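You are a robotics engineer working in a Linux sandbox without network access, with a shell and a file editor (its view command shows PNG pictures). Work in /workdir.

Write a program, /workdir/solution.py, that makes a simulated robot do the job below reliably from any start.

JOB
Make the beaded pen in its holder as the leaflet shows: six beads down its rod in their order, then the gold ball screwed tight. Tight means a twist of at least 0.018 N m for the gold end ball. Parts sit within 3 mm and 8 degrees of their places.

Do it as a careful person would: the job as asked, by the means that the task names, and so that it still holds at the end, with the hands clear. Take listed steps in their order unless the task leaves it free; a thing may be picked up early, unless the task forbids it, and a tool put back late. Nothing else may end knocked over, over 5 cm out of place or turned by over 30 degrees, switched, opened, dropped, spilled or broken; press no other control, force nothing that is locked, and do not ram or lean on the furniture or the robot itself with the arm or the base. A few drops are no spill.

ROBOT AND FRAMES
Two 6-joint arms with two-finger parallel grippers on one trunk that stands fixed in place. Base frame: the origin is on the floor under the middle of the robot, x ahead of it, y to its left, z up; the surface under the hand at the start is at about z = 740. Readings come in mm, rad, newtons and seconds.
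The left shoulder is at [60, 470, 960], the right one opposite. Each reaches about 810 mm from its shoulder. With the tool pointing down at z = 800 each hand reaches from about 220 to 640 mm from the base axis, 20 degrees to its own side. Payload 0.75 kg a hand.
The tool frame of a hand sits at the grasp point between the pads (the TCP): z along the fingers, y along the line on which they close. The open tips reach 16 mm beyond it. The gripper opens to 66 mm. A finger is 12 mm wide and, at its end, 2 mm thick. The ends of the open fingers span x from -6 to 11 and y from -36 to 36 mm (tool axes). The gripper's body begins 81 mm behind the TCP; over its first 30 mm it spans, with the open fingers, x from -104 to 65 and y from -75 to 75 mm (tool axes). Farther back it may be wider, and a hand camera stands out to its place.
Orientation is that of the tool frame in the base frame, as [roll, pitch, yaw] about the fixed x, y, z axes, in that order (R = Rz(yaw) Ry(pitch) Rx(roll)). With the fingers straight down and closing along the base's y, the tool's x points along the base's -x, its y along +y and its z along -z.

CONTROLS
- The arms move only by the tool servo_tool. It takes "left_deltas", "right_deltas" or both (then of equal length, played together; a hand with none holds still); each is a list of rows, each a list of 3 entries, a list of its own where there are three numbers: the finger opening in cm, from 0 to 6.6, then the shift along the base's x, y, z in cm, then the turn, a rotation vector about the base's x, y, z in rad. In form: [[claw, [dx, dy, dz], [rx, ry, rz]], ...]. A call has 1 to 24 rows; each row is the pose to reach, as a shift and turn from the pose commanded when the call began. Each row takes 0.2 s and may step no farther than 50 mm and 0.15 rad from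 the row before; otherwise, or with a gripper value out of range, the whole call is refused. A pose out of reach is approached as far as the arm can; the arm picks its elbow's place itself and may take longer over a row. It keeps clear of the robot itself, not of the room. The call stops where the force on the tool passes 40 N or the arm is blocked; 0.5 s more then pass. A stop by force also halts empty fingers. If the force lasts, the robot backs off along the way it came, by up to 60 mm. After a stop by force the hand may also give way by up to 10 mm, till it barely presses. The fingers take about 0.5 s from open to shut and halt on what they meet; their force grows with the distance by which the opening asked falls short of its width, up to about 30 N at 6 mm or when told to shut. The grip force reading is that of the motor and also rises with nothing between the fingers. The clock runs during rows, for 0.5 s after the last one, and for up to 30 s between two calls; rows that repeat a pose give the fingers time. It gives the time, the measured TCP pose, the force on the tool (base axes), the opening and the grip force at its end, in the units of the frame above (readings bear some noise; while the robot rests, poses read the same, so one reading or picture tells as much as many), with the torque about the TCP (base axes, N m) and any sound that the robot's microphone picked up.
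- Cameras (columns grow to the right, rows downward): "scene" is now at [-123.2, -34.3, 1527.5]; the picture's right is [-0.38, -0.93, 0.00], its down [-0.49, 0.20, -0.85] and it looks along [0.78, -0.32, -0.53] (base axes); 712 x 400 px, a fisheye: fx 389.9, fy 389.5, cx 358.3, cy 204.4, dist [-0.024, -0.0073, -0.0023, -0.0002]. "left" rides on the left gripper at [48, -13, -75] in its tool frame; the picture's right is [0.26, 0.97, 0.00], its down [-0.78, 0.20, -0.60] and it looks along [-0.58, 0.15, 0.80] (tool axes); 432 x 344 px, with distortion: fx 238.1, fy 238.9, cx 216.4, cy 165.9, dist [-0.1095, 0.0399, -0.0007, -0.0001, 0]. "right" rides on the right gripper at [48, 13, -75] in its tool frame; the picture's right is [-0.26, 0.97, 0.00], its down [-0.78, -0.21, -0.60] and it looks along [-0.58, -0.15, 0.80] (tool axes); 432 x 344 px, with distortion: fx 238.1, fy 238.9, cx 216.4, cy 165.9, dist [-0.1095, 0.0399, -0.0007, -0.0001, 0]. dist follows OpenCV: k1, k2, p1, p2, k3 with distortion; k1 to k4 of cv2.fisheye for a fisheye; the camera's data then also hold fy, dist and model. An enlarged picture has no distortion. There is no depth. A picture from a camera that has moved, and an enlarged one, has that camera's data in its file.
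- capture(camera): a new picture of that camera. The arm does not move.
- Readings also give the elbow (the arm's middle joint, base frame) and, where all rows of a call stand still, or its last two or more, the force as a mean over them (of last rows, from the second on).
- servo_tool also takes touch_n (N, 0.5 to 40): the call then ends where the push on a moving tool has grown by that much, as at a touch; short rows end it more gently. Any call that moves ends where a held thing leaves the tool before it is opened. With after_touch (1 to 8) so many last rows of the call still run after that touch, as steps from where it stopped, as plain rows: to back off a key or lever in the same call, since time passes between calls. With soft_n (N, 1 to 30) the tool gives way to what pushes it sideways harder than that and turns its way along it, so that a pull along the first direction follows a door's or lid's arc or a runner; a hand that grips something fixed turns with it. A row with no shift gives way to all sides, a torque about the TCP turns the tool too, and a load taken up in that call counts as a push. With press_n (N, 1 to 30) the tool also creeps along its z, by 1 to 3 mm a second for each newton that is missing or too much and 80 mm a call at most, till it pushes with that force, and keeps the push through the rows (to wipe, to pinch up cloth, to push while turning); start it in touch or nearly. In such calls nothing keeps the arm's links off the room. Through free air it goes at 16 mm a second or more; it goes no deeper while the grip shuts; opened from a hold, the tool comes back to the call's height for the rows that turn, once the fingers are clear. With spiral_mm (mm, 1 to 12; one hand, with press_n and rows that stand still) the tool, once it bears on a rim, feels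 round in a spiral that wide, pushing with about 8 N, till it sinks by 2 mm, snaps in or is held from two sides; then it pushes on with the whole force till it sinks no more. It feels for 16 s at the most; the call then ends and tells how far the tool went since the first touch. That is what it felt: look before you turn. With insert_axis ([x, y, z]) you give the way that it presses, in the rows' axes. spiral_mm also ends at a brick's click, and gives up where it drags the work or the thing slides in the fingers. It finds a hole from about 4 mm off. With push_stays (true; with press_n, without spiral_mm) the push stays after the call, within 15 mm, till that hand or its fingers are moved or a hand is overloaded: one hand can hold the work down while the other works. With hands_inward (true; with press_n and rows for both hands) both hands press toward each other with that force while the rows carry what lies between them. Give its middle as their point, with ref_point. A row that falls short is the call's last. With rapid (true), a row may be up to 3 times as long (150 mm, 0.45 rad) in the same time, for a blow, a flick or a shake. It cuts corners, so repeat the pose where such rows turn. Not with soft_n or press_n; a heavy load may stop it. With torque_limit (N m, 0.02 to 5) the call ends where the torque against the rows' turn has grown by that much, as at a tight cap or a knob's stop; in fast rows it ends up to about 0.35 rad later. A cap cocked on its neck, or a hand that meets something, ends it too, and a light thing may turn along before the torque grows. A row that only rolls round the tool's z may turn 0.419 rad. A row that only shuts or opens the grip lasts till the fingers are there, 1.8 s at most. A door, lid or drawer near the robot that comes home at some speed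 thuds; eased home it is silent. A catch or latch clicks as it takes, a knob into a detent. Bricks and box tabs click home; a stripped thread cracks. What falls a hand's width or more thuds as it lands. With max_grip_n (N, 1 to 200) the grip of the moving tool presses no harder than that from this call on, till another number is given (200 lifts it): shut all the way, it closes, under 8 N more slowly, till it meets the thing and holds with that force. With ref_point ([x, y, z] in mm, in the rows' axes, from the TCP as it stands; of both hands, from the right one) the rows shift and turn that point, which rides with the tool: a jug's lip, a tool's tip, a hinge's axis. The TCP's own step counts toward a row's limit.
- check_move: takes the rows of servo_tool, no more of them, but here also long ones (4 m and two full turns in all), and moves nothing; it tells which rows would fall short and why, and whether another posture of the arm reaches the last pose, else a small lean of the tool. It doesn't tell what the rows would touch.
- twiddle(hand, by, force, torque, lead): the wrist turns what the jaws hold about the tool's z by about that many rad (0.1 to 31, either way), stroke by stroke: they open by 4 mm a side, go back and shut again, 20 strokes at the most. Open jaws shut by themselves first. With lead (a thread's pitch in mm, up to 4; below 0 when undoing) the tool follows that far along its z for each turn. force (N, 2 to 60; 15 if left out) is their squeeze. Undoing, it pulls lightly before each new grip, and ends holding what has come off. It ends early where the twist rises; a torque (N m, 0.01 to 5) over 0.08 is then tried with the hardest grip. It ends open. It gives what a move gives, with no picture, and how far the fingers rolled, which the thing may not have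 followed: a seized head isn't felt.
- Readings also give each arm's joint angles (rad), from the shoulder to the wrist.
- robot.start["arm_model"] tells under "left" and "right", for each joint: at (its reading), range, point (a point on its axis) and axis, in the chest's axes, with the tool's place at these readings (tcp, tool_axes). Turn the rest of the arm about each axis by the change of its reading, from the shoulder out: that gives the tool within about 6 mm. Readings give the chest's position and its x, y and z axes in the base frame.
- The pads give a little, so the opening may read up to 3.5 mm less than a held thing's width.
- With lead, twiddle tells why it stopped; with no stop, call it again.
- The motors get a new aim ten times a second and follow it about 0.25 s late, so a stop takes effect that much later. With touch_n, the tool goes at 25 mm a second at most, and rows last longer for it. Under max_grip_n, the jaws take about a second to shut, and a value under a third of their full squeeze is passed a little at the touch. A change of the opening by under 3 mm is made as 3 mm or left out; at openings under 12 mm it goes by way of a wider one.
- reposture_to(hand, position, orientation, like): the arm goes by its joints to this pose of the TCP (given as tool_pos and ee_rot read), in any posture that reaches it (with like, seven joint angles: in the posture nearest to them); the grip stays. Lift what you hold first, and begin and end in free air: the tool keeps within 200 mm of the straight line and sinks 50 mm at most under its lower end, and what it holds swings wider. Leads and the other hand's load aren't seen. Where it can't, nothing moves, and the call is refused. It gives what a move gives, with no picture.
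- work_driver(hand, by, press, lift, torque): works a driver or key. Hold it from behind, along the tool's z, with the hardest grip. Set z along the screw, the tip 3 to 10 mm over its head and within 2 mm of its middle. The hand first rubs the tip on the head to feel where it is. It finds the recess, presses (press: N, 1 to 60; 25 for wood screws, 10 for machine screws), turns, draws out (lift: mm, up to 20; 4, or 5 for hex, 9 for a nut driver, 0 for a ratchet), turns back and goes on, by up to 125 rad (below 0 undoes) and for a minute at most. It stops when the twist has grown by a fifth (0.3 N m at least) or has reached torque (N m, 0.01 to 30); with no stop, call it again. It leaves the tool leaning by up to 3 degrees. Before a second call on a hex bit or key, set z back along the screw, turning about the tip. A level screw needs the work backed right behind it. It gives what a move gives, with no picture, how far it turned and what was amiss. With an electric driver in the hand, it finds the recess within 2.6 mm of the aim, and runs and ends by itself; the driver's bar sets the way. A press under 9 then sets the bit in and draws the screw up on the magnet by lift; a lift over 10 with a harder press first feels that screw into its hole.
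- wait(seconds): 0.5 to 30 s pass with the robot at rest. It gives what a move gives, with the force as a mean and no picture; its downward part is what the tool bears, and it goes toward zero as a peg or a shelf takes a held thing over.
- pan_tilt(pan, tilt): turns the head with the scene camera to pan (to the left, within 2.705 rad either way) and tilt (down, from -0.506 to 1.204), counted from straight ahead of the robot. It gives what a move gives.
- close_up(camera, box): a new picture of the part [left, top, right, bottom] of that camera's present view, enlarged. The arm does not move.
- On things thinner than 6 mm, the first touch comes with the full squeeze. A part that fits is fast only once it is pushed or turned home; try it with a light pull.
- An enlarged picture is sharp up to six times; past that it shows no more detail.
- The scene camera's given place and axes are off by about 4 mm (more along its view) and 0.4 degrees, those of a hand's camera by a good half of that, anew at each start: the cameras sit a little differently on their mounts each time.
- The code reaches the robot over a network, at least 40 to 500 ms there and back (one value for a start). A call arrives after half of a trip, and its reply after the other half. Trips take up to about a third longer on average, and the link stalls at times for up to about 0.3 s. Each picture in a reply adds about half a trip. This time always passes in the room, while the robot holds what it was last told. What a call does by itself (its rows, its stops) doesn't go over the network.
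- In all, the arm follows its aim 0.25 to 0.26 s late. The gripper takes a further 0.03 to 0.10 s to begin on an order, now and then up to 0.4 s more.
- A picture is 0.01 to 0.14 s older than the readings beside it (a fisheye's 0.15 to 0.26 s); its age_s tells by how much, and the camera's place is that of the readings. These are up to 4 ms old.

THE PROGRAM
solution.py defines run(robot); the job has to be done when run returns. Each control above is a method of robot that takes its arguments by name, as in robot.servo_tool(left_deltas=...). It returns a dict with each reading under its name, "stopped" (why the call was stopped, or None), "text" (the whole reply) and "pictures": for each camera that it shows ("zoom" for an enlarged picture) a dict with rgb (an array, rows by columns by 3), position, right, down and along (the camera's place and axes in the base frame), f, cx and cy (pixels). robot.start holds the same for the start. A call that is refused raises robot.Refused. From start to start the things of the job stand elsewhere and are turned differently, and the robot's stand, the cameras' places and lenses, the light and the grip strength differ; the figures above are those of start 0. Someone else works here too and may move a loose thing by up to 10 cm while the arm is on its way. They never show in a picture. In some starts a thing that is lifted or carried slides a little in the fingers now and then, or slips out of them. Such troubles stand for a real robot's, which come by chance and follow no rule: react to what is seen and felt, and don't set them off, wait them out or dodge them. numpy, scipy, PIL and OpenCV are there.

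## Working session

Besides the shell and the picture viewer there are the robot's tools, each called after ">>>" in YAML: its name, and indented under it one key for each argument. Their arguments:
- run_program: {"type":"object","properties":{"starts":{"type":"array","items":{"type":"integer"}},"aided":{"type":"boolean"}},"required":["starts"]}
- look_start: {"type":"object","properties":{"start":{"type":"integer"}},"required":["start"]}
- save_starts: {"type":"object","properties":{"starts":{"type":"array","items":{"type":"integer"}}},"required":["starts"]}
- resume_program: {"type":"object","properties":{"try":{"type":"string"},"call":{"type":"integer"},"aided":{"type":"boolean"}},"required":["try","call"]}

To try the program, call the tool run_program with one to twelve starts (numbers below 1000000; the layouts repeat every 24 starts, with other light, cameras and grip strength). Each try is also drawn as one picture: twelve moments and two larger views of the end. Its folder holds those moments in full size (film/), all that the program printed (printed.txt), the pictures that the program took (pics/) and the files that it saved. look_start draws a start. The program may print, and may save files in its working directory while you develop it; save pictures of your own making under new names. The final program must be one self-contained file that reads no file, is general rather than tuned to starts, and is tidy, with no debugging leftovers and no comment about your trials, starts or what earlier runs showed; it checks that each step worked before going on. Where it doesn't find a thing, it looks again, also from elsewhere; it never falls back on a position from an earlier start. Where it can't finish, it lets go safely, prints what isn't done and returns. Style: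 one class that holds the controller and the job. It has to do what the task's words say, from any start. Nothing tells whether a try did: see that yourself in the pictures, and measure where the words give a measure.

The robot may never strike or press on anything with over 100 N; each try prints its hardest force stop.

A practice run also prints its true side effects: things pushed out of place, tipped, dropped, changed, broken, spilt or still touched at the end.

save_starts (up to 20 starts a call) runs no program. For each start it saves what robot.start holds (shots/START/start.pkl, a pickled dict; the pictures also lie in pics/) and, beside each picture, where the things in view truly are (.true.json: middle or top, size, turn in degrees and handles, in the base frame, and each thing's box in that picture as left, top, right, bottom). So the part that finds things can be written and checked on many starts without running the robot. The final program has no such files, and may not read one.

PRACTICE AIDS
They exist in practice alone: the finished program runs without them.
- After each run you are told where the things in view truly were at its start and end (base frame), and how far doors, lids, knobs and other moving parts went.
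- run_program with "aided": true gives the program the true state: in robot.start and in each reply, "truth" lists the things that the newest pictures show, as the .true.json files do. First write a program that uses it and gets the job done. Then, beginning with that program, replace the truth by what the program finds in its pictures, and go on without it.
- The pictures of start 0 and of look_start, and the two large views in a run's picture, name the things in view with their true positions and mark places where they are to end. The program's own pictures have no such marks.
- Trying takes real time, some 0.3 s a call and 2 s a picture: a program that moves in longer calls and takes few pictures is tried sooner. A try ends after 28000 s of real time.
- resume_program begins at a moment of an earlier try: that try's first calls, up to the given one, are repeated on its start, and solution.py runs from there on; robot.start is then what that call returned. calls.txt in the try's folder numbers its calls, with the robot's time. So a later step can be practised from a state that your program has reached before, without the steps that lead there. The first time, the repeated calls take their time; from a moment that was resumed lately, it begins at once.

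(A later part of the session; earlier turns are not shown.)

```bash
cd /workdir; sed -n 1,420p dev/parts/3_job.py
```

```text
# ---------------------------------------------------------------- the robot and its job

class PenMaker:
    """Works with one arm at a time. A step that fails raises RuntimeError; the job then looks again and retries."""

    def __init__(self, robot):
        self.robot, self.reading = robot, robot.start
        self.troubles = RuntimeError, ValueError, cv2.error, robot.Refused
        self.views = dict(robot.start["pictures"])
        self.arms = {}
        for hand in SIDE:
            self.arm = self.arms[hand] = Record(hand=hand, opening=66.0, parked=False, synced=False, rod=None,
                                                sag=JOINT_SAG, drag=JOINT_DRAG, way=np.zeros(6), skew=np.eye(3),
                                                held=None)
            self.arm.given = self.pose()[1].T @ camera_axes(self.views[hand])
            self.arm.mount = CAMERA_POINT[hand], self.arm.given
        self.pen, self.boards, self.items, self.blocks = None, [], {}, []
        self.done, self.misses, self.tried, self.heights, self.brought = [], [], [], [], None

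    # Moving

    def joints(self):
        return np.delete(self.reading[self.arm.hand + "_joint angles"], 2)

    def pose(self):
        """The tool's place and axes. The skew is what the readings are known to miss of the hand's true lean."""
        R = Rotation.from_euler("xyz", self.reading[self.arm.hand + "_ee_rot"]).as_matrix()
        return np.array(self.reading[self.arm.hand + "_tool_pos"]), self.arm.skew @ R

    def where(self, point):
        p, R = self.pose()
        return p + R @ point

    def solve(self, point, place, R):
        """Joint angles that bring a point of the tool to the place, with the tool's axes as R."""
        q = inverse(self.arm.hand, place - R @ point, self.arm.skew.T @ R, slack=1)
        if q is None:
            raise RuntimeError("a pose is out of reach")
        return q

    def play(self, steps, **options):
        """Runs the arm through pairs of joint aims and opening, one pair a row."""
        arm = self.arm
        arm.parked = False
        for first in range(0, len(steps), 24):
            p0, R0, _ = forward(arm.hand, arm.aim)
            rows = []
            for aim, opening in steps[first:first + 24]:
                p, R, _ = forward(arm.hand, aim)
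                rows.append([opening / 10, ((p - p0) / 10).tolist(), rotvec(R @ R0.T).tolist()])
            self.reading = self.robot.servo_tool(**{arm.hand + "_deltas": rows}, **options)
            arm.aim, arm.opening = aim, opening
            if self.reading["stopped"] or any("out of reach" in key for key in self.reading):
                arm.aim, arm.synced = self.joints() - arm.sag, False
                raise RuntimeError(f"the {arm.hand} arm stopped short: {self.reading['stopped']}")

    def paced(self, aims, pace):
        """Steps of at most pace mm that lead through the joint aims."""
        aims = [self.arm.aim, *aims]
        qs = np.concatenate([np.linspace(a, b, 20) for a, b in zip(aims, aims[1:])])
        poses = [forward(self.arm.hand, q) for q in qs]
        cost = [max(np.linalg.norm(b[0] - a[0]) / pace, np.linalg.norm(rotvec(b[1] @ a[1].T)) / 0.135, 1e-9)
                for a, b in zip(poses, poses[1:])]
        run = np.concatenate([[0], np.cumsum(cost)])
        marks = np.linspace(0, run[-1], int(run[-1]) + 2)[1:]
        return [(np.array([np.interp(mark, run, joint) for joint in qs.T]), self.arm.opening) for mark in marks]

    def move(self, goal, pace=15, free=True):
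        """Takes the joints to the goal, allowing for sag and drag; a move through free air refines both."""
        arm, start = self.arm, self.joints()
        way = np.sign(goal - start) * (np.abs(goal - start) > 0.0012)
        steps = self.paced([np.where(way, q - arm.sag + way * arm.drag, arm.aim) for q in (start, goal)], pace)
        self.play(steps + steps[-1:])
        if free:
            beyond, far = (self.joints() - goal) * np.abs(way), np.abs(goal - start).max() > 0.25
            turned_back = (way != arm.way) & (not far)
            arm.sag = arm.sag + beyond * np.where(turned_back | far, 0.35, 0.55)
            arm.drag = np.clip(arm.drag - 0.25 * turned_back * way * beyond, 0.4 * JOINT_DRAG, 2 * JOINT_DRAG)
        arm.way = np.where(way, way, arm.way)

    def reach(self, point, place, R, sideways=2.0, upward=2.5):
        """Brings a point of the tool to the place. Each move scatters a little, so it may take several."""
        for _ in range(6):
            self.move(self.solve(point, place, R))
            off = self.where(point) - place
            if np.linalg.norm(off[:2]) < sideways and abs(off[2]) < upward:
                return
            if angle(self.pose()[1][:, 2], R[:, 2]) < 0.012:
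                R = self.pose()[1]

    def lower(self, point, top, R, depths):
        """Lowers a point of the tool to one depth below top after the other, till it bears on something."""
        for depth in depths:
            self.move(self.solve(point, top - depth * UP, R), pace=5, free=False)
            if depth - (top - self.where(point))[2] > 5:
                return

    def rolling(self, to, opening, start=None):
        """Steps that turn nothing but the wrist roll."""
        start = self.arm.aim[5] if start is None else start
        rolls = np.linspace(start, to, int(abs(to - start) / 0.4) + 2)[1:]
        return [(np.append(self.arm.aim[:5], roll), opening) for roll in rolls]

    def set_fingers(self, opening, **options):
        self.play([(self.arm.aim, opening)], **options)

    def let_go(self, opening):
        """Stops pressing, and then opens."""
        self.play(self.paced([self.joints() - self.arm.sag], 15))
        self.set_fingers(opening)
        self.arm.held = None

    def room(self, hand, q, opening):
        """The least distance of the whole hand from anything on the table."""
        p, R, _ = forward(hand, q)
        return gap(placed(np.vstack([finger_spheres(opening), body_spheres(hand)]), p, R), self.blocks)

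    def route(self, start, goal):
        """Joint angles that lead from above the start to above the goal, clear of everything.

        A held part keeps as low as is safe, so that it won't bounce far if it slips.
        """
        hand = self.arm.hand
        for height in range(980, 1101, 30):
            high = np.linspace(raised(hand, start, height), raised(hand, goal, height), 15)
            if min(self.room(hand, q, 66) for q in high) > 30:
                break
        if not self.arm.held:
            return high
        lanes = np.linspace(np.linspace(levelled(hand, start, 850), levelled(hand, goal, 850), 15), high, 7)
        lowest = [next((k for k in range(6) if self.room(hand, lanes[k, i], 30) > 45), 6) for i in range(15)]
        return lanes[maximum_filter1d(lowest, 3), range(15)]

    def travel(self, goal, opening=None):
        """Goes straight up, across, and straight down to the goal."""
        arm = self.arm
        steps = self.paced(self.route(self.joints(), goal) - arm.sag, 24 if arm.held else 42)
        self.play(steps[:-1] + [(steps[-1][0], arm.opening if opening is None else opening)])
        self.move(goal, pace=36)

    def park(self):
        """Takes the arm out of the scene camera's view, and makes sure that its aim is known."""
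        arm = self.arm
        if not arm.parked and self.blocks:
            self.travel(PARKED)
        if not arm.synced:
            p, R, _ = forward(arm.hand, PARKED)
            self.reading = self.robot.reposture_to(hand=arm.hand, position=p.tolist(),
                                                   orientation=Rotation.from_matrix(R).as_euler("xyz").tolist(),
                                                   like=np.insert(PARKED, 2, 0).tolist())
            arm.aim, arm.sag, arm.drag, arm.synced = PARKED, JOINT_SAG, JOINT_DRAG, True
        arm.parked, arm.skew = True, np.eye(3)

    def use(self, hand):
        if hand != self.arm.hand:
            self.park()
            self.arm = self.arms[hand]

    # Looking

    def zoom(self, camera, view, centre, radius):
        height, width = view["rgb"].shape[:2]
        half = min(radius * view["f"] / np.linalg.norm(centre - view["position"]), height / 2)
        u = np.clip(project(view, centre), half, [width - half, height - half])
        return self.robot.close_up(camera=camera, box=np.r_[u - half, u + half].tolist())["pictures"]["zoom"]

    def overlook(self, centre, radius):
        return develop(self.zoom("scene", self.views["scene"], np.asarray(centre, float), radius))

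    def look(self, centre, radius):
        """An enlarged picture from the working hand, with the tool's pose at that moment."""
        arm = self.arm
        pic = self.zoom(arm.hand, mounted(self.views[arm.hand], arm.mount, *self.pose()), centre, radius)
        R = Rotation.from_matrix(camera_axes(pic) @ arm.given.T).as_matrix()
        p, R = pic["position"] - R @ CAMERA_POINT[arm.hand], arm.skew @ R
        fingers = [p + finger_corners(side, self.reading[arm.hand + "_opening"], 60) @ R.T for side in (-1, 1)]
        return develop(dict(mounted(pic, arm.mount, p, R), tool=(p, R)), fingers)

    def calibrate(self):
        """Finds how the hand's camera truly sits, from the silhouettes of the fingers."""
        arm = self.arm
        for pitch in (0, 0.35, -0.35):
            self.move(PARKED + np.eye(6)[4] * pitch, pace=40)
            pics, openings = [], []
            for opening in (36, 16):
                self.set_fingers(opening)
                pic = self.look(self.where([3, 0, 5]), 32)
                pics.append(develop(mounted(pic, arm.mount, np.zeros(3), np.eye(3))))
                openings.append(self.reading[arm.hand + "_opening"])
            shift, R, share = finger_correction(pics, openings)
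            if share > 0.6:
                arm.mount = (arm.mount[0] - shift - GRIP_POINT) @ R + GRIP_POINT, R.T @ arm.mount[1]
                return
        raise RuntimeError(f"the {arm.hand} camera doesn't show the fingers clearly")

    def find_pen(self):
        for pan, tilt in ((0.03, 0.85), (0.25, 0.75), (-0.2, 0.95)):
            self.reading = self.robot.pan_tilt(pan=pan, tilt=tilt)
            self.views["scene"] = self.robot.capture(camera="scene")["pictures"]["scene"]
            holders = rectangles([self.overlook(centre, 290) for centre in TILES], TABLE + 5, HOLDER, PLATE_SIZE, 1)
            if holders:
                self.pen = holders[0]
                return
        raise RuntimeError("the pen's holder is nowhere to be seen")

    def on_pen(self, height):
        return np.append(self.pen.middle[:2], height)

    def surroundings(self):
        """Zones to keep out of: the robot's own base plate, the leaflet at the back and the boxes on both sides."""
        x, y, _ = self.pen.middle
        return [block((0, 0), 830, (380, 1300)), block((860, y), 1005, (300, 700)),
                *[block((x + 80, y + side * 560), 800, (260, 330)) for side in (-1, 1)]]

    def survey(self):
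        """Maps the boards and the loose parts."""
        self.park()
        tiles = [self.overlook(centre, 290) for centre in TILES]
        self.boards = rectangles(tiles, BOARD_TOP, WOOD, BOARD_SIZE, 2)
        self.items = self.identify([spot for pic, centre in zip(tiles, TILES) for spot in scatter(pic, centre, 290)])
        pen = self.pen.middle
        self.blocks = [block(pen, TABLE, radius=2000), block(pen, TABLE + 5, PLATE_SIZE, self.pen.yaw),
                       block(pen, HOLDER_TOP, radius=20), block(pen, ROD_TOP + 14, radius=12), *self.surroundings()]
        for board in self.boards:
            self.blocks.append(block(board.middle, BOARD_TOP, BOARD_SIZE, board.yaw))
            self.blocks += [block(peg, PEG_TOP, radius=5) for peg in pegs(board)]
        self.blocks += [block(item.place, item.place[2] + item.part.half + 1, radius=item.part.radius)
                        for item in self.items.values()]

    def identify(self, spots):
        """The likeliest place of each part that is still loose, from lines of sight to things that resemble one."""
        kept, items = [], {}
        for spot in sorted(spots, key=lambda s: -s.merit):
            spot.part = {**PARTS, **SPARES}[spot.name]
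            spot.place, spot.axis = resting_place(spot, self.boards), UP
            if all(np.linalg.norm(across(spot.place - other.place, spot.sight)) > 12 for other in kept):
                kept.append(spot)
        pen = [self.on_pen(z) for z in range(HOLDER_TOP, COLLAR_TOP + int(stack_height(self.done)) + 5, 4)]
        for spot in kept:
            spot.merit *= 0.4 ** any(np.linalg.norm(across(p - spot.origin, spot.sight)) < 11 for p in pen)
            spot.merit *= 0.35 ** (gap(np.array([[*spot.place, 0]]), self.surroundings()) < 0)  # print, most likely
            spot.merit *= 0.5 ** sum(np.linalg.norm(spot.place - miss) < 15 for miss in self.misses)
        for spot in sorted(kept, key=lambda s: -s.merit):
            if spot.merit > 0.16 and spot.name not in self.done:
                items.setdefault(spot.name, spot)
        return items

    def search(self, name):
        """Where a loose part lies. While the scene camera leaves doubt, the hands' cameras look over the table."""
        found = [self.items[name]] if name in self.items else []
        for hand, distance, waist in product(SIDE, (620, 400), (0.9, 0.55, 0.2)):
            if any(item.merit > 0.36 for item in found):
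                break
            self.use(hand)
            self.arm.skew, heading = self.rod(hand)[1], SIDE[hand] * waist
            centre = np.append(SHOULDER[hand][:2], TABLE) + turn("z", heading)[:, 0] * distance
            R = leaning(heading, -0.3)
            self.travel(self.solve(GRIP_POINT, centre + R @ [220, 0, -194], R), opening=66)
            found += filter(None, [self.identify(scatter(self.look(centre, 190), centre, 190)).get(name)])
        if not found:
            raise RuntimeError(f"the {name} is nowhere to be seen")
        return max(found, key=lambda item: item.merit)

    def is_on(self, name):
        """Whether the scene camera shows the part that was last brought to the rod in its place on the stack."""
        if self.brought != name:
            return False
        seat = self.on_pen(COLLAR_TOP + stack_height(self.done) + PARTS[name].half + 2 * (name == BALL))
        return bool(candidates(self.overlook(seat, 60), PARTS[name], seat, 7, np.eye(3), depth=0.01, least=0.2))

    # Picking up and setting down

    def rod(self, hand):
        """The rod's end and the hand's skew there, as that arm last measured them."""
        return self.arms[hand].rod or (self.on_pen(ROD_TOP), np.eye(3))

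    def over_rod(self, hand, axis, skewed=True):
        """Tool axes that hold a part's axis upright at the rod, and the elbow's bend there (0 if it can't be done).

        An arm with a straighter elbow moves less exactly.
        """
        tip, skew = self.rod(hand)
        lean = np.arctan2(-axis[0], -axis[2])
        R = leaning(bearing(tip - SHOULDER[hand]), lean)
        R = swing(R @ axis, UP) @ R
        q = inverse(hand, tip + 20 * UP - R @ GRIP_POINT, skew.T @ R if skewed else R, slack=0.3)
        return R, q[2] if q is not None and 0.2 < lean < 0.95 and abs(axis[1]) < 0.3 else 0

    def plan_grasp(self, item):
        """The hand, tool axes and opening that have the most room round the part and suit what comes next."""
        part, plans = item.part, []
        foot = item.place[2] - part.half
        others = [b for b in self.blocks if b[-1] > foot + 1 and np.hypot(*(b[:2] - item.place[:2])) > 9]
        upright = abs(item.axis[2]) > 0.94
        headings = np.arange(48) * np.pi / 24 + bearing(item.axis)
        tilts = np.radians((22, 27, 32, 37, 42, 47) if upright else (-36, -28, -15, 0, 15, 28, 36, 42, 47))
        for hand, heading, tilt in product(SIDE, headings, tilts):
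            R = leaning(heading, tilt)
            p, axis = item.place - R @ GRIP_POINT, pointing_back(part, R.T @ item.axis)
            q, high = inverse(hand, p, R, slack=0.3), inverse(hand, p + HOVER * unit(UP - R[:, 2]), R)
            lean, clear = np.arctan2(-axis[0], -axis[2]), gap(placed(body_spheres(hand), p, R), self.blocks)
            if q is None or high is None or abs(q[5] - high[5]) > 1 or clear < -5:
                continue
            merit = np.interp(self.over_rod(hand, axis, skewed=False)[1], (0.68, 0.8, 1.05), (0, 6, 8))
            merit += np.interp(q[2], (0.47, 0.53, 0.75, 1), (-10, -3, 5, 7))
            merit -= 3 * sum(hand == old.hand and angle(R[:, 2], old.R[:, 2]) < 0.3 for old in self.tried)
            merit -= 20 * max(lean - MOST_TILT, LEAST_TILT - lean, 0) * (abs(axis[1]) < 0.9) + 8 * (tilt > MOST_TILT)
            merit -= np.interp(abs(axis[1]), (0, 0.25, 0.35, 0.92, 1), (0, 4, 45, 45, 30))  # a grip askew or end to end
            merit -= 5 * abs(tilt - 0.56) * upright + 1.2 * abs(q[3]) + 0.5 * abs(q[5]) + 4 * max(0.6 - q[4], 0)
            merit -= 0.5 * max(18 - clear, 0) + 50 * (clear < 0)
            merit -= 0.3 * max(28 - min(self.room(hand, x, 40) for x in (high, raised(hand, high, 940))), 0)
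            for margin in (7, 5, 3.5):
                opening = 2 * (part.radius + margin)
                free = min(gap(placed(finger_spheres(opening), p, R), others), 7)
                plans.append(Record(hand=hand, R=R, opening=opening,
                                    merit=merit + free + 2 * min(free - 2, 0) + 0.6 * margin))
        if not plans:
            self.misses.append(item.place)
            raise RuntimeError(f"the {item.name} is out of reach")
        return max(plans, key=lambda plan: plan.merit)

    def hover(self, part, place, axis, R, opening):
        """Travels to a place above the part and finds it from there; None if it isn't there."""
        self.travel(self.solve(GRIP_POINT, place + HOVER * unit(UP - R[:, 2]), R), opening)
        for span in (28, 50):
            seen = recognise(self.look(place, span + 16), part, place, span, axis)
            if seen:
                return seen
        return None

    def follow(self, part, seen, span):
        """Finds the part again, within span of where it was seen."""
        seen = track(self.look(seen.centre, 18 + span), part, seen.centre, seen.R, span)
        if seen is None:
            raise RuntimeError("the part is no longer where it was seen")
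        return seen

    def close_in(self, part, seen, point, R):
        """Brings a point of the tool to the part's middle in stages, looking after each; gives the part's pose."""
        for _ in range(5):
            off = (seen.centre - self.where(point)) @ self.pose()[1]
            if np.all(np.abs(off) < (1.6, 1.8, 2)):
                break
            rise = 18 if np.linalg.norm(off) > 30 else 0
            self.reach(point, seen.centre + rise * UP, R, 1.3 + rise / 8, 1.5 + rise / 6)
            seen = self.follow(part, seen, 5 + rise / 4)
        return seen

    def inspect(self, pic):
        """Updates how the held part sits in the fingers."""
        held, (p, R) = self.arm.held, pic["tool"]
        seen = None
        if self.reading[self.arm.hand + "_opening"] > 2 * held.part.half - 5:
            seen = track(pic, held.part, p + R @ held.centre, R @ held.R, 5)
            if seen is None or seen.score < 0.5 or seen.hole < 0.4 and held.part is not PARTS[BALL]:
                anew = recognise(pic, held.part, p + R @ held.centre, 10, R @ held.axis)
                if not seen or anew and (anew.score > seen.score + 0.15 or anew.hole > max(seen.hole + 0.2, 0.6)):
                    seen = anew
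        if seen is None:
            raise RuntimeError("the part isn't in the fingers")
        held.centre, held.R = R.T @ (seen.centre - p), R.T @ seen.R
        held.axis = pointing_back(held.part, held.R[:, 2])
        held.entry = held.centre - held.part.half * held.axis

    def pick(self, name):
        """Lifts a part. The grasp is planned anew if the part lies otherwise than it seemed from afar."""
        item = self.search(name)
        part = item.part
        for _ in range(4):
            plan = self.plan_grasp(item)
            self.tried.append(plan)
            self.use(plan.hand)
            seen = self.hover(part, item.place, item.axis, plan.R, plan.opening)
            if seen is None:
                self.misses.append(item.place)
                raise RuntimeError(f"the {name} isn't where it seemed to be")
            axis = seen.axis if part is PARTS[BALL] or seen.axis @ item.axis > 0 else -seen.axis
            off = across(seen.centre - item.place, UP)
            if angle(axis, item.axis) > 0.33:
                item.axis = axis
            elif np.linalg.norm(off) > 28:
                item.place = item.place + off
            else:
                break
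        height = -(part.vertices @ frame(item.axis)[2]).min() + 6 * (item.place[2] - part.half > BOARD_TOP + 1)
        tips = (finger_corners(1, 0, 0) * [1, 0, 1] - GRIP_POINT) @ plan.R[2]
        seen = self.close_in(part, seen, GRIP_POINT - plan.R[2] * max(2 - height - tips.min(), 0), plan.R)
        self.set_fingers(0, max_grip_n=20)
        p, R = self.pose()
        centre = R.T @ (seen.centre - p) * [1, 0, 1]
        self.arm.held = Record(part=part, centre=centre, R=R.T @ seen.R, axis=R.T @ seen.axis)
        for rise in (10, 40):
            self.move(self.solve(np.zeros(3), p + rise * UP, R), pace=rise / 2)
        self.inspect(self.look(self.where(GRIP_POINT), 24))
        self.tried = []

    def set_down(self):
        """Stands the held part on a free place that both hands can reach, as upright as the hand can hold it.

        A part that will still lie is laid with its top toward an arm, which can then raise it further.
        """
        hand, held, plans = self.arm.hand, self.arm.held, []
        tilt = np.clip(np.arctan2(-held.axis[0], -held.axis[2]), LEAST_TILT, MOST_TILT)
        for x, y, heading in product(range(330, 500, 25), range(-200, 201, 25), np.arange(12) * np.pi / 6):
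            place, R = np.array([x, y, TABLE + held.part.half]), leaning(heading, tilt)
            q, high = (inverse(hand, place + rise * UP - R @ held.centre, R) for rise in (0, 35))
            if q is None or high is None or abs(q[5] - high[5]) > 1:
                continue
            free = gap(np.array([[x, y, TABLE + 2, 0]]), self.blocks[1:])
            clear = gap(placed(body_spheres(hand), place - R @ held.centre, R), self.blocks[1:])
            merit = min(free, 65) + min(clear, 30) + 5 * min(clear - 15, 0) - 0.12 * abs(y - 0.6 * self.pen.middle[1])
            merit += 30 * max(across(R @ held.axis, UP) @ unit(shoulder - place) for shoulder in SHOULDER.values())
            merit -= 8 * abs(q[3]) + 40 * max(0.6 - q[4], 0)
            plans.append(Record(merit=merit, high=high, place=place, R=R))
        if not plans:
            raise RuntimeError("there is no place to set the part down")
        self.arm.skew = np.eye(3)
        plan = max(plans, key=lambda plan: plan.merit)
```

```bash
cd /workdir; sed -n 421,900p dev/parts/3_job.py
```

```text
        self.travel(plan.high)
        self.lower(held.centre, plan.place + 35 * UP, plan.R, range(10, 70, 4))
        self.let_go(2 * held.part.radius + 14)

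    # Threading and screwing

    def bare(self):
        return ROD_TOP - COLLAR_TOP - stack_height(self.done)

    def find_rod(self, tip, span):
        """Sights the rod's end from two turns of the wrist; the rod's lean shows the hand's skew."""
        arm, sightings = self.arm, []
        roll = arm.aim[5]
        for by in (-0.8, 0.8, -0.4, 0.4, 0):
            self.play(self.rolling(roll + by, arm.opening))
            pic = self.look(tip - min(self.bare() / 2, 15) * UP, span + 22)
            sightings += filter(None, [sight_rod(pic, tip, UP, self.bare(), span)])
            for pair in combinations(sightings, 2):
                found, axis, misfit = locate_rod(pair, tip, UP, span)
                if misfit < 2.5 and np.linalg.norm(found - tip) < 1.5 * span:
                    self.play(self.rolling(roll, arm.opening))
                    level, p = swing(axis, UP) if self.bare() > 20 else np.eye(3), pic["tool"][0]
                    arm.skew = level @ arm.skew
                    arm.rod = p + level @ (found - p), arm.skew
                    return arm.rod[0]
        raise RuntimeError("the rod's end doesn't show")

    def find_stub(self, tip, span):
        """The rod's end above the full stack, where too little of the rod itself shows."""
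        bead = last_bead(self.look(tip - STUB * UP, span + 16), tip - STUB * UP, span)
        if bead is None:
            raise RuntimeError("the last bead doesn't show on the rod")
        return bead + STUB * UP

    def learn_rod(self):
        """Finds where the rod is for this arm, if it is within its reach."""
        for lean, least_bend in ((0.52, 0.9), (0.63, 0.9), (0.74, 0.9), (0.8, 0.6)):
            R, bend = self.over_rod(self.arm.hand, -turn("y", lean)[:, 2])
            if bend > least_bend:
                tip = self.on_pen(ROD_TOP)
                self.travel(self.solve(GRIP_POINT, tip + 40 * UP, R), opening=40)
                self.find_rod(tip, 32)
                return

    def threading_axes(self):
        """Tool axes that hold the held part upright at the rod, or None if this hand can't."""
        R, bend = self.over_rod(self.arm.hand, self.arm.held.axis)
        return R if bend > 0.6 else None

    def align(self, tip):
        """Brings the held part's hole just above the rod's end, which must stay in view; gives that end."""
        held = self.arm.held
        for more in (0, 2, 4):
            R = self.threading_axes()
            if R is None:
                raise RuntimeError("the part has turned in the fingers")
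            below = R @ unit(across(-held.axis, unit(held.centre - self.arm.mount[0])))
            clear = ((held.part.vertices @ held.R.T @ R.T @ below).max() + 4) / -below[2] - held.part.half + more
            self.reach(held.entry, tip + clear * UP, R, 1.5, 2)
            pic = self.look(tip + 8 * UP, 27)
            self.inspect(pic)
            if held.part is PARTS[BALL]:
                tip = self.find_stub(tip, 6)
            elif sighting := sight_rod(pic, tip, UP, self.bare(), 4):
                tip = locate_rod([sighting], tip, UP, 3)[0]
            else:
                continue
            if angle(R @ held.axis, UP) < 0.06:
                break
        return tip, R

    def is_caught(self, tip):
        """Whether the rod is inside the held part: a bead has sunk past its end, the ball sits square on the stack."""
        held = self.arm.held
        pic = self.look(self.where(held.entry), 30)
        self.inspect(pic)
        if held.part is not PARTS[BALL]:
            went = self.where(held.centre) - held.part.half * UP - tip
            return np.linalg.norm(went[:2]) < 4.5 and went[2] < -8
        seat = pic["tool"][0] + pic["tool"][1] @ held.centre - SEATED * UP
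        bead = last_bead(pic, seat, 6)
        return bead is not None and np.linalg.norm((seat - bead)[:2]) < 1.8 and (seat - bead)[2] < 1.2

    def thread(self):
        """Lowers the held part on to the rod, and lets go once the rod is inside it."""
        arm, held = self.arm, self.arm.held
        tip, arm.skew = self.rod(arm.hand)
        self.travel(self.solve(held.entry, tip + (20 if arm.rod else 32) * UP, self.threading_axes()))
        find, depths = self.find_rod, np.linspace(3, min(self.bare() - 5, 30), 4)
        if held.part is PARTS[BALL]:
            find, depths = self.find_stub, (2, 6)
        for ahead in (0, 0, 0, 1.7, -1.7, 0):
            tip, R = self.align(find(tip, 12 if arm.rod else 35))
            top = tip + ahead * unit(across(R[:, 2], UP))
            self.reach(held.entry, top + 4 * UP, R, 0.9, 2.5)
            self.lower(held.entry, top, R, depths)
            if self.is_caught(tip):
                self.let_go(2 * held.part.radius + 14)
                return
            self.reach(held.entry, tip + 20 * UP, R, 4, 4)
        raise RuntimeError("the part won't go on the rod")

    def put_on(self, name):
        """Takes the part to the rod; if it can't be threaded as it was picked up, it is first set down better."""
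        for _ in range(5):
            self.survey()
            if self.is_on(name):
                return
            self.pick(name)
            if self.threading_axes() is None:
                self.set_down()
            else:
                self.brought = name
                self.thread()
        raise RuntimeError(f"the {name} doesn't get on to the rod")

    def stroke(self, by, back):
        """Takes the ball, turns it with the wrist roll alone, lets it go and rolls back."""
        arm = self.arm
        self.set_fingers(0, max_grip_n=TURNING_GRIP)
        if self.reading[arm.hand + "_opening"] < 12:
            raise RuntimeError("the fingers have missed the ball")
        self.play(self.rolling(arm.aim[5] + SIDE[arm.hand] * by, 0))
        self.set_fingers(26)
        self.play(self.rolling(arm.aim[5] - SIDE[arm.hand] * back, 26))

    def is_tight(self, stroke):
        """Whether the ball is down on the last bead, and some 10 rad of strokes haven't got it any lower."""
        recent = 5 + round(10 / stroke)
        earlier, lately = np.median(self.heights[-recent:][:5]), np.median(self.heights[-5:])
        return len(self.heights) >= recent and earlier - 0.2 < lately < SCREWED + 1.5

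    def tighten(self):
        """Turns the ball stroke by stroke, till the fingers only slip round it.

        The hand stands as upright as its reach allows; the more it leans, the shorter its strokes must be.
        """
        ball, plans = PARTS[BALL], list(product(np.arange(0.21, 0.8, 0.02), SIDE))
        tilt, hand = max(plans, key=lambda plan: min(self.over_rod(plan[1], -turn("y", plan[0])[:, 2])[1], 0.78))
        self.use(hand)
        tip, self.arm.skew = self.rod(hand)
        R = leaning(bearing(tip - SHOULDER[hand]), tilt)
        seen = self.hover(ball, tip + 4 * UP, UP, R, 26)
        if seen is None:
            raise RuntimeError("the ball isn't on the rod")
        start, half = 0, min(0.25 / np.sin(tilt), 0.65)
        for _ in range(round(45 / half)):
            seen = self.close_in(ball, seen, SPIN_POINT, R @ turn("z", start))
            self.stroke(half - start, 2 * half)
            start, seen = -half, self.follow(ball, seen, 5)
            bead = self.find_stub(seen.centre - 3 * UP, 6) - STUB * UP
            self.heights.append(np.linalg.norm(seen.centre - bead))
            if self.is_tight(2 * half):
                return
        raise RuntimeError("the ball doesn't come tight")

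    def fit(self, name):
        self.put_on(name)
        if name == BALL:
            self.tighten()

    # The job

    def persist(self, step, *args):
        """Runs a step; after each failure the hand is emptied and taken away, and the step is tried again."""
        for tries_left in range(7, -1, -1):
            try:
                return step(*args)
            except self.troubles as trouble:
                print("Setback:", trouble)
                self.clear_hand()
                if not tries_left:
                    raise RuntimeError(trouble) from None

    def clear_hand(self):
        """Sets down whatever the hand still holds and parks it."""
        arm = self.arm
        for _ in range(4):
            try:
                if arm.held and self.reading[arm.hand + "_opening"] > 5:
                    self.set_down()
                elif arm.opening < 20:
                    self.let_go(30)
                return self.park()
            except self.troubles as trouble:
                print("Setback:", trouble)
                self.blocks.append(block(self.pose()[0], TABLE + 20, radius=20))
        raise RuntimeError(f"the {arm.hand} hand can't be cleared")

    def prepare(self):
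        for self.arm in self.arms.values():
            self.park()
            self.calibrate()
            self.arm.parked = True
        self.find_pen()
        self.survey()
        for hand in SIDE:
            self.use(hand)
            self.persist(self.learn_rod)

    def make(self):
        try:
            self.prepare()
            for name in PARTS:
                self.persist(self.fit, name)
                self.done.append(name)
            self.park()
            print("The pen is finished.")
        except self.troubles as trouble:
            print(f"Not done ({trouble}). Still to be fitted:", ", ".join(list(PARTS)[len(self.done):]))


def run(robot):
    PenMaker(robot).make()
```

```bash
cd /workdir; grep -n "RAISE" runs/032_start26/log.txt | head -10 | cut -c1-200; awk '/> put_on . gold/{c++} c>=1' runs/032_start26/log.txt | head -120 | cut -c1-170
```

```text
147: 130  186.4    RAISE RuntimeError('the part is no longer where it was seen')
148: 130  186.4   RAISE RuntimeError('the part is no longer where it was seen')
149: 130  186.4  RAISE RuntimeError('the part is no longer where it was seen')
275: 231  335.7   RAISE RuntimeError('drill drop at row 5/19 z=[476.7 -123.4 920.5]')
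276: 231  335.7  RAISE RuntimeError('drill drop at row 5/19 z=[476.7 -123.4 920.5]')
508: 421  621.6   RAISE RuntimeError("the last bead doesn't show on the rod")
509: 421  621.6  RAISE RuntimeError("the last bead doesn't show on the rod")
537: 445  664.7   RAISE RuntimeError("the gold end ball isn't where it seemed to be")
538: 445  664.7  RAISE RuntimeError("the gold end ball isn't where it seemed to be")
550: 454  682.8   RAISE RuntimeError("the gold end ball isn't where it seemed to be")
 385  569.4 > put_on l gold end ball
 387  569.4  = survey pen=[516.0 6.0] boards=2 gree[546 -207 768]0.80 red [510 -256 766]0.78 blue[543 216 766]0.72 gold[404 193 748]0.61
 387  569.4  = is_on gold False gold@387:[412.0, 198.0, 748.0] t0 y-9
 387  569.4  > pick l gold end ball
 387  569.4   > search l gold end ball
 387  569.4   = plan_grasp left heading=112 radial=-39 tilt=37 op=29.9 merit=24.1
 389  588.9   = move err=[0.7 -1.7 -1.5] dq=[2 1 0 0 -10 2] -+++-+ sag=[0 24 5 3 6] drag=[4 14 5]
 390  588.9   recog #85 gold d=[1.2 -3.6 -9.6] tool=[26.7 0.6 67.4] axis=[1.0 4.0]+ sc=0.90 hole=0.00 0.4s
 390  588.9   > close_in l gold . [4.1 0.0 11.8] R
 391  591.1    = move err=[0.3 -0.1 -1.5] dq=[0 -3 8 -1 -13 3] -+++-+ sag=[0 22 10 3 -1] drag=[4 14 5]
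 392  591.1    track #86 gold d=[0.1 2.7 1.0] tool=[11.0 -0.2 25.4] axis=[1.0 4.1]+ sc=0.91 hole=0.00 0.1s
 393  592.6    = move err=[-0.0 -1.0 0.4] dq=[2 -1 -1 0 -1 4] -+-+-+ sag=[1 22 9 3 -2] drag=[4 14 5]
 394  592.6    track #87 gold d=[0.4 1.4 0.3] tool=[2.5 -0.9 13.0] axis=[0.8 4.1]+ sc=0.83 hole=0.00 0.1s
 395  594.3   = set_fingers 0 -> 14.9 F=[-3.8 3.6 1.7] M=-0.022
 396  596.1   = move err=[0.8 0.3 -0.6] dq=[-2 0 0 1 -3 1] --+++- sag=[1 22 9 3 -3] drag=[4 14 5]
 397  597.4   = move err=[0.5 1.1 1.4] dq=[-2 -4 2 -2 2 -3] +-+-+- sag=[0 20 11 3 -2] drag=[5 14 5]
 398  597.4   track #88 gold d=[-0.1 -0.1 0.6] tool=[1.6 0.1 13.3] axis=[-2.3 3.9]+ sc=0.74 hole=0.00 0.1s
 398  597.4   = inspect c=[1.6 0.1 13.3] lean=41.4 side=0.5 op=14.9 gold@398:[411.0, 198.0, 789.0] t2 y-8
 398  597.4  > thread l
 401  605.6   = move err=[-0.5 1.4 -2.6] dq=[0 2 1 -8 8 5] -+++-- sag=[0 20 11 0 1] drag=[5 13 5]
 402  605.6   track #89 purp d=[1.4 0.6 0.6] tool=[26.2 0.7 43.7] axis=[-0.6 0.0]+ sc=0.87 hole=0.74 0.1s
 402  605.6   gap 252.49 [-122.0 182.8 -124.4] gold@402:[524.0, 8.0, 938.0] t1 y-165
 402  605.6   > align l [527.1 11.0 919.3]
 403  606.9    = move err=[0.4 0.7 -0.8] dq=[-2 1 -1 5 3 -9] -+++-- sag=[-1 21 11 3 2] drag=[5 13 5]
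 404  606.9    track #90 gold d=[0.3 -0.2 -0.2] tool=[1.5 0.2 13.6] axis=[4.5 -3.8]+ sc=0.69 hole=0.00 0.1s
 404  606.9    = inspect c=[1.5 0.2 13.6] lean=47.3 side=1.0 op=14.9 gold@404:[526.0, 7.0, 926.0] t1 y-166
 405  606.9    track #91 purp d=[0.4 0.4 0.5] tool=[20.1 0.1 32.8] axis=[-0.8 0.3]+ sc=0.87 hole=0.70 0.1s
 405  606.9    gap 26.85 [0.8 -0.9 26.8] gold@405:[526.0, 7.0, 926.0] t1 y-166
 406  608.7    = move err=[0.5 -0.4 -0.8] dq=[1 4 -5 -8 4 5] +-++-- sag=[-1 23 8 -1 4] drag=[4 14 5]
 407  608.7    track #92 gold d=[-0.2 0.1 0.1] tool=[1.6 0.2 13.4] axis=[-2.8 2.3]+ sc=0.80 hole=0.00 0.1s
 407  608.7    = inspect c=[1.6 0.2 13.4] lean=43.6 side=0.7 op=14.9 gold@407:[525.0, 6.0, 927.0] t6 y-166
 408  608.7    track #93 purp d=[1.2 2.2 0.7] tool=[23.5 2.0 31.5] axis=[-1.1 0.1]+ sc=0.88 hole=0.74 0.1s
 408  608.7    gap 28.44 [-0.3 -2.7 28.3] gold@408:[525.0, 5.0, 927.0] t6 y-166
 409  610.5    = move err=[-1.4 0.7 -1.7] dq=[0 -2 8 3 -1 7] -+-+++ sag=[0 22 11 -1 4] drag=[5 15 7]
 410  611.5    = move err=[-0.9 -0.0 -1.9] dq=[1 -1 8 -1 -9 -1] -+-+++ sag=[0 22 15 -1 -1] drag=[5 15 7]
 411  612.5    = move err=[-1.3 0.2 -2.3] dq=[1 -1 8 -1 -6 -1] -+-+++ sag=[1 22 20 -1 -4] drag=[5 15 7]
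 412  613.6    = move err=[-0.7 0.4 -1.0] dq=[0 -1 4 -1 -2 -1] -+-+++ sag=[1 22 22 -1 -5] drag=[5 15 7]
 413  613.6    track #94 gold d=[0.3 -0.2 -0.1] tool=[1.4 0.2 13.7] axis=[1.4 0.2]+ sc=0.69 hole=0.00 0.1s
 413  613.6    = inspect c=[1.4 0.2 13.7] lean=44.0 side=1.1 op=14.9 gold@413:[526.0, 9.0, 930.0] t2 y-165
 414  613.6    track #95 purp d=[-0.9 -1.5 -0.7] tool=[23.3 -1.3 36.6] axis=[-0.9 0.2]+ sc=0.87 hole=0.77 0.1s
 414  613.6    gap 31.64 [1.3 0.9 31.6] gold@414:[526.0, 9.0, 931.0] t2 y-165
 414  613.6   = align tip=[527.8 12.0 919.9] off=[0.3 1.3 9.3] elbow=1.274 pink@414:[525.0, 9.0, 829.0] t1 y-90 gold@414:[526.0, 9.0, 931.0] t2 y-165
 415  615.2   = move err=[2.6 -0.3 3.0] dq=[-3 3 -14 3 7 -10] +++--- sag=[0 23 17 0 -3] drag=[5 15 10]
 416  616.4   = move err=[0.1 -0.1 0.4] dq=[0 -1 1 3 -3 -2] +-++-- sag=[0 23 18 1 -4] drag=[5 15 10]
 416  616.4   > lower l [7.0 0.0 19.5] [527.8 12.0 919.9] R (2, 6)
 417  618.4    = move err=[-1.5 0.1 -0.3] dq=[1 -2 3 3 4 -9] +++--+ sag=[0 23 18 1 -4] drag=[5 15 10]
 418  619.6    = move err=[-0.2 -0.8 3.8] dq=[1 -5 -2 1 1 -6] +++--+ sag=[0 23 18 1 -4] drag=[5 15 10]
 418  619.6   = lower went=[0.3 -0.8 -1.8]
 419  619.6   track #96 gold d=[0.8 -0.5 -0.3] tool=[0.9 0.4 14.5] axis=[-1.9 -1.3]+ sc=0.60 hole=0.00 0.1s
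 419  619.6   = inspect c=[0.9 0.4 14.5] lean=43.5 side=-1.4 op=14.9 gold@419:[525.0, 7.0, 919.0] t1 y-165
 419  619.6   track #97 purp d=[-0.4 3.8 0.6] tool=[16.9 2.5 26.8] axis=[-0.6 -0.7]+ sc=0.86 hole=0.54 0.1s
 419  619.6   gap 20.21 [0.4 -3.8 19.9] gold@419:[525.0, 7.0, 919.0] t1 y-165
 419  619.6   = is_caught False went=[1.4 -1.1 -2.1]
 420  621.6   = move err=[-0.1 -0.9 1.4] dq=[2 3 -12 -7 16 -1] +---++ sag=[0 24 14 -3 2] drag=[5 15 7]
 421  621.6   track #98 purp NONE
 421  621.6   RAISE RuntimeError("the last bead doesn't show on the rod")
 421  621.6  RAISE RuntimeError("the last bead doesn't show on the rod")
 421  621.6 > clear_hand l
 421  621.6  > set_down l
 423  627.9   = move err=[-0.6 0.1 0.7] dq=[1 -5 7 -1 -4 4] -+++-- sag=[0 22 16 -3 0] drag=[6 17 6]
 423  627.9   > lower l [0.9 0.4 14.5] [330.0 0.0 783.0] R range(10, 70, 4)
 424  629.4    = move err=[1.2 -0.5 -0.1] dq=[-1 1 -3 -1 -2 5] -+-+-- sag=[0 22 16 -3 0] drag=[6 17 6]
 425  630.6    = move err=[1.0 -0.1 -1.1] dq=[-1 3 -4 -1 -1 5] -+++-- sag=[0 22 16 -3 0] drag=[6 17 6]
 426  631.6    = move err=[0.2 0.8 -2.0] dq=[-1 4 -1 -2 0 4] -+++-- sag=[0 22 16 -3 0] drag=[6 17 6]
 427  632.6    = move err=[-0.2 1.4 -3.1] dq=[-1 5 1 -3 -1 3] -+++-- sag=[0 22 16 -3 0] drag=[6 17 6]
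 428  633.6    = move err=[1.8 -1.0 -0.5] dq=[-1 6 -12 -1 2 2] -+-+-- sag=[0 22 16 -3 0] drag=[6 17 6]
 429  634.9    = move err=[2.2 -1.6 1.2] dq=[-1 0 -6 1 -5 2] -+++-- sag=[0 22 16 -3 0] drag=[6 17 6]
 430  636.1    = move err=[1.9 -1.0 3.8] dq=[-3 -4 -4 5 3 5] -+++-- sag=[0 22 16 -3 0] drag=[6 17 6]
 431  637.5    = move err=[2.3 -1.5 7.6] dq=[-3 -9 -8 4 10 4] +++--- sag=[0 22 16 -3 0] drag=[6 17 6]
 431  637.5   = lower went=[2.1 -1.6 -30.0]
 433  639.5   = set_fingers 29.9 -> 29.6 F=[-0.5 1.1 1.4] M=0.006
 435  646.0  = move err=[-1.4 0.5 9.2] dq=[-2 -13 -10 3 2 -3] --+--+ sag=[0 17 11 -2 1] drag=[5 13 6]
 435  646.0 > put_on l gold end ball
 437  646.0  = survey pen=[516.0 6.0] boards=2 gree[546 -207 768]0.80 red [510 -256 766]0.77 blue[543 216 766]0.72 gold[353 14 748]0.60
 438  646.0  = is_on gold False gold@438:[375.0, 26.0, 752.0] t88 y113
 438  646.0  > pick l gold end ball
 438  646.0   > search l gold end ball
 438  646.0   = plan_grasp left heading=30 radial=-57 tilt=37 op=29.9 merit=24.0
 440  657.4   = move err=[-1.0 -0.6 -2.0] dq=[0 6 -8 7 3 -3] -++--+ sag=[0 20 8 1 2] drag=[5 13 6]
 441  657.4   recog #99 gold d=[29.1 16.9 -7.9] tool=[-3.5 0.1 88.0] axis=[-62.0 -26.5]- sc=0.81 hole=0.12 0.5s
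 441  657.4   = plan_grasp left heading=27 radial=-57 tilt=-36 op=29.9 merit=8.9
 443  664.7   = move err=[1.3 1.5 -2.2] dq=[-3 2 2 -3 -4 0] -++--- sag=[-1 20 9 0 1] drag=[5 13 6]
 444  664.7   recog #100 gold NONE
 445  664.7   recog #101 gold NONE
 445  664.7   RAISE RuntimeError("the gold end ball isn't where it seemed to be")
 445  664.7  RAISE RuntimeError("the gold end ball isn't where it seemed to be")
 445  664.7 > clear_hand l
 447  670.8  = move err=[-2.4 0.8 4.8] dq=[-2 -13 2 2 0 3] --+--- sag=[-2 16 10 1 1] drag=[5 10 6]
 447  670.8 > put_on l gold end ball
 449  670.8  = survey pen=[516.0 6.0] boards=2 gree[546 -207 768]0.79 red [510 -256 766]0.78 blue[543 216 766]0.72 gold[428 53 748]0.62
 450  670.8  = is_on gold False gold@450:[452.0, 64.0, 752.0] t88 y108
 450  670.8  > pick l gold end ball
 450  670.8   > search l gold end ball
 450  670.8   = plan_grasp left heading=-120 radial=-49 tilt=37 op=29.9 merit=23.9
 452  682.8   = move err=[1.6 -0.3 -1.8] dq=[0 8 -12 -7 3 2] -+++-- sag=[-2 19 6 -2 2] drag=[5 10 6]
 453  682.8   recog #102 gold NONE
 454  682.8   recog #103 gold NONE
 454  682.8   RAISE RuntimeError("the gold end ball isn't where it seemed to be")
 454  682.8  RAISE RuntimeError("the gold end ball isn't where it seemed to be")
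 454  682.8 > clear_hand l
 456  689.4  = move err=[-1.3 -0.4 -0.8] dq=[0 -2 4 3 2 -5] --+--+ sag=[-2 18 6 -1 2] drag=[5 10 6]
 456  689.4 > put_on l gold end ball
 458  689.4  = survey pen=[516.0 6.0] boards=2 red [510 -256 766]0.80 gree[546 -207 768]0.80 blue[543 216 766]0.72 gold[492 76 748]0.59
 459  689.4  = is_on gold False gold@459:[513.0, 85.0, 752.0] t88 y107
 459  689.4  > pick l gold end ball
 459  689.4   > search l gold end ball
 459  689.4   = plan_grasp left heading=-90 radial=-42 tilt=37 op=29.9 merit=23.9
 461  699.9   = move err=[-2.7 0.4 -0.4] dq=[2 -5 11 0 -3 -9] -+++-- sag=[-2 16 9 -1 1] drag=[5 10 6]
 462  699.9   recog #104 gold NONE
 463  699.9   recog #105 gold NONE
 463  699.9   RAISE RuntimeError("the gold end ball isn't where it seemed to be")
 463  699.9  RAISE RuntimeError("the gold end ball isn't where it seemed to be")
 463  699.9 > clear_hand l
 465  705.5  = move err=[-0.1 0.3 -1.9] dq=[-2 1 4 3 -1 2] -+--++ sag=[-3 16 11 0 0] drag=[5 10 7]
 465  705.5 > put_on l gold end ball
 467  705.5  = survey pen=[516.0 6.0] boards=2 gree[546 -207 768]0.80 red [510 -256 766]0.78 blue[543 216 766]0.73 gold[547 92 748]0.58
 468  705.5  = is_on gold False gold@468:[565.0, 101.0, 752.0] t88 y108
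 468  705.5  > pick l gold end ball
 468  705.5   > search l gold end ball
 468  705.5   = plan_grasp left heading=-90 radial=-38 tilt=32 op=29.9 merit=16.1
```

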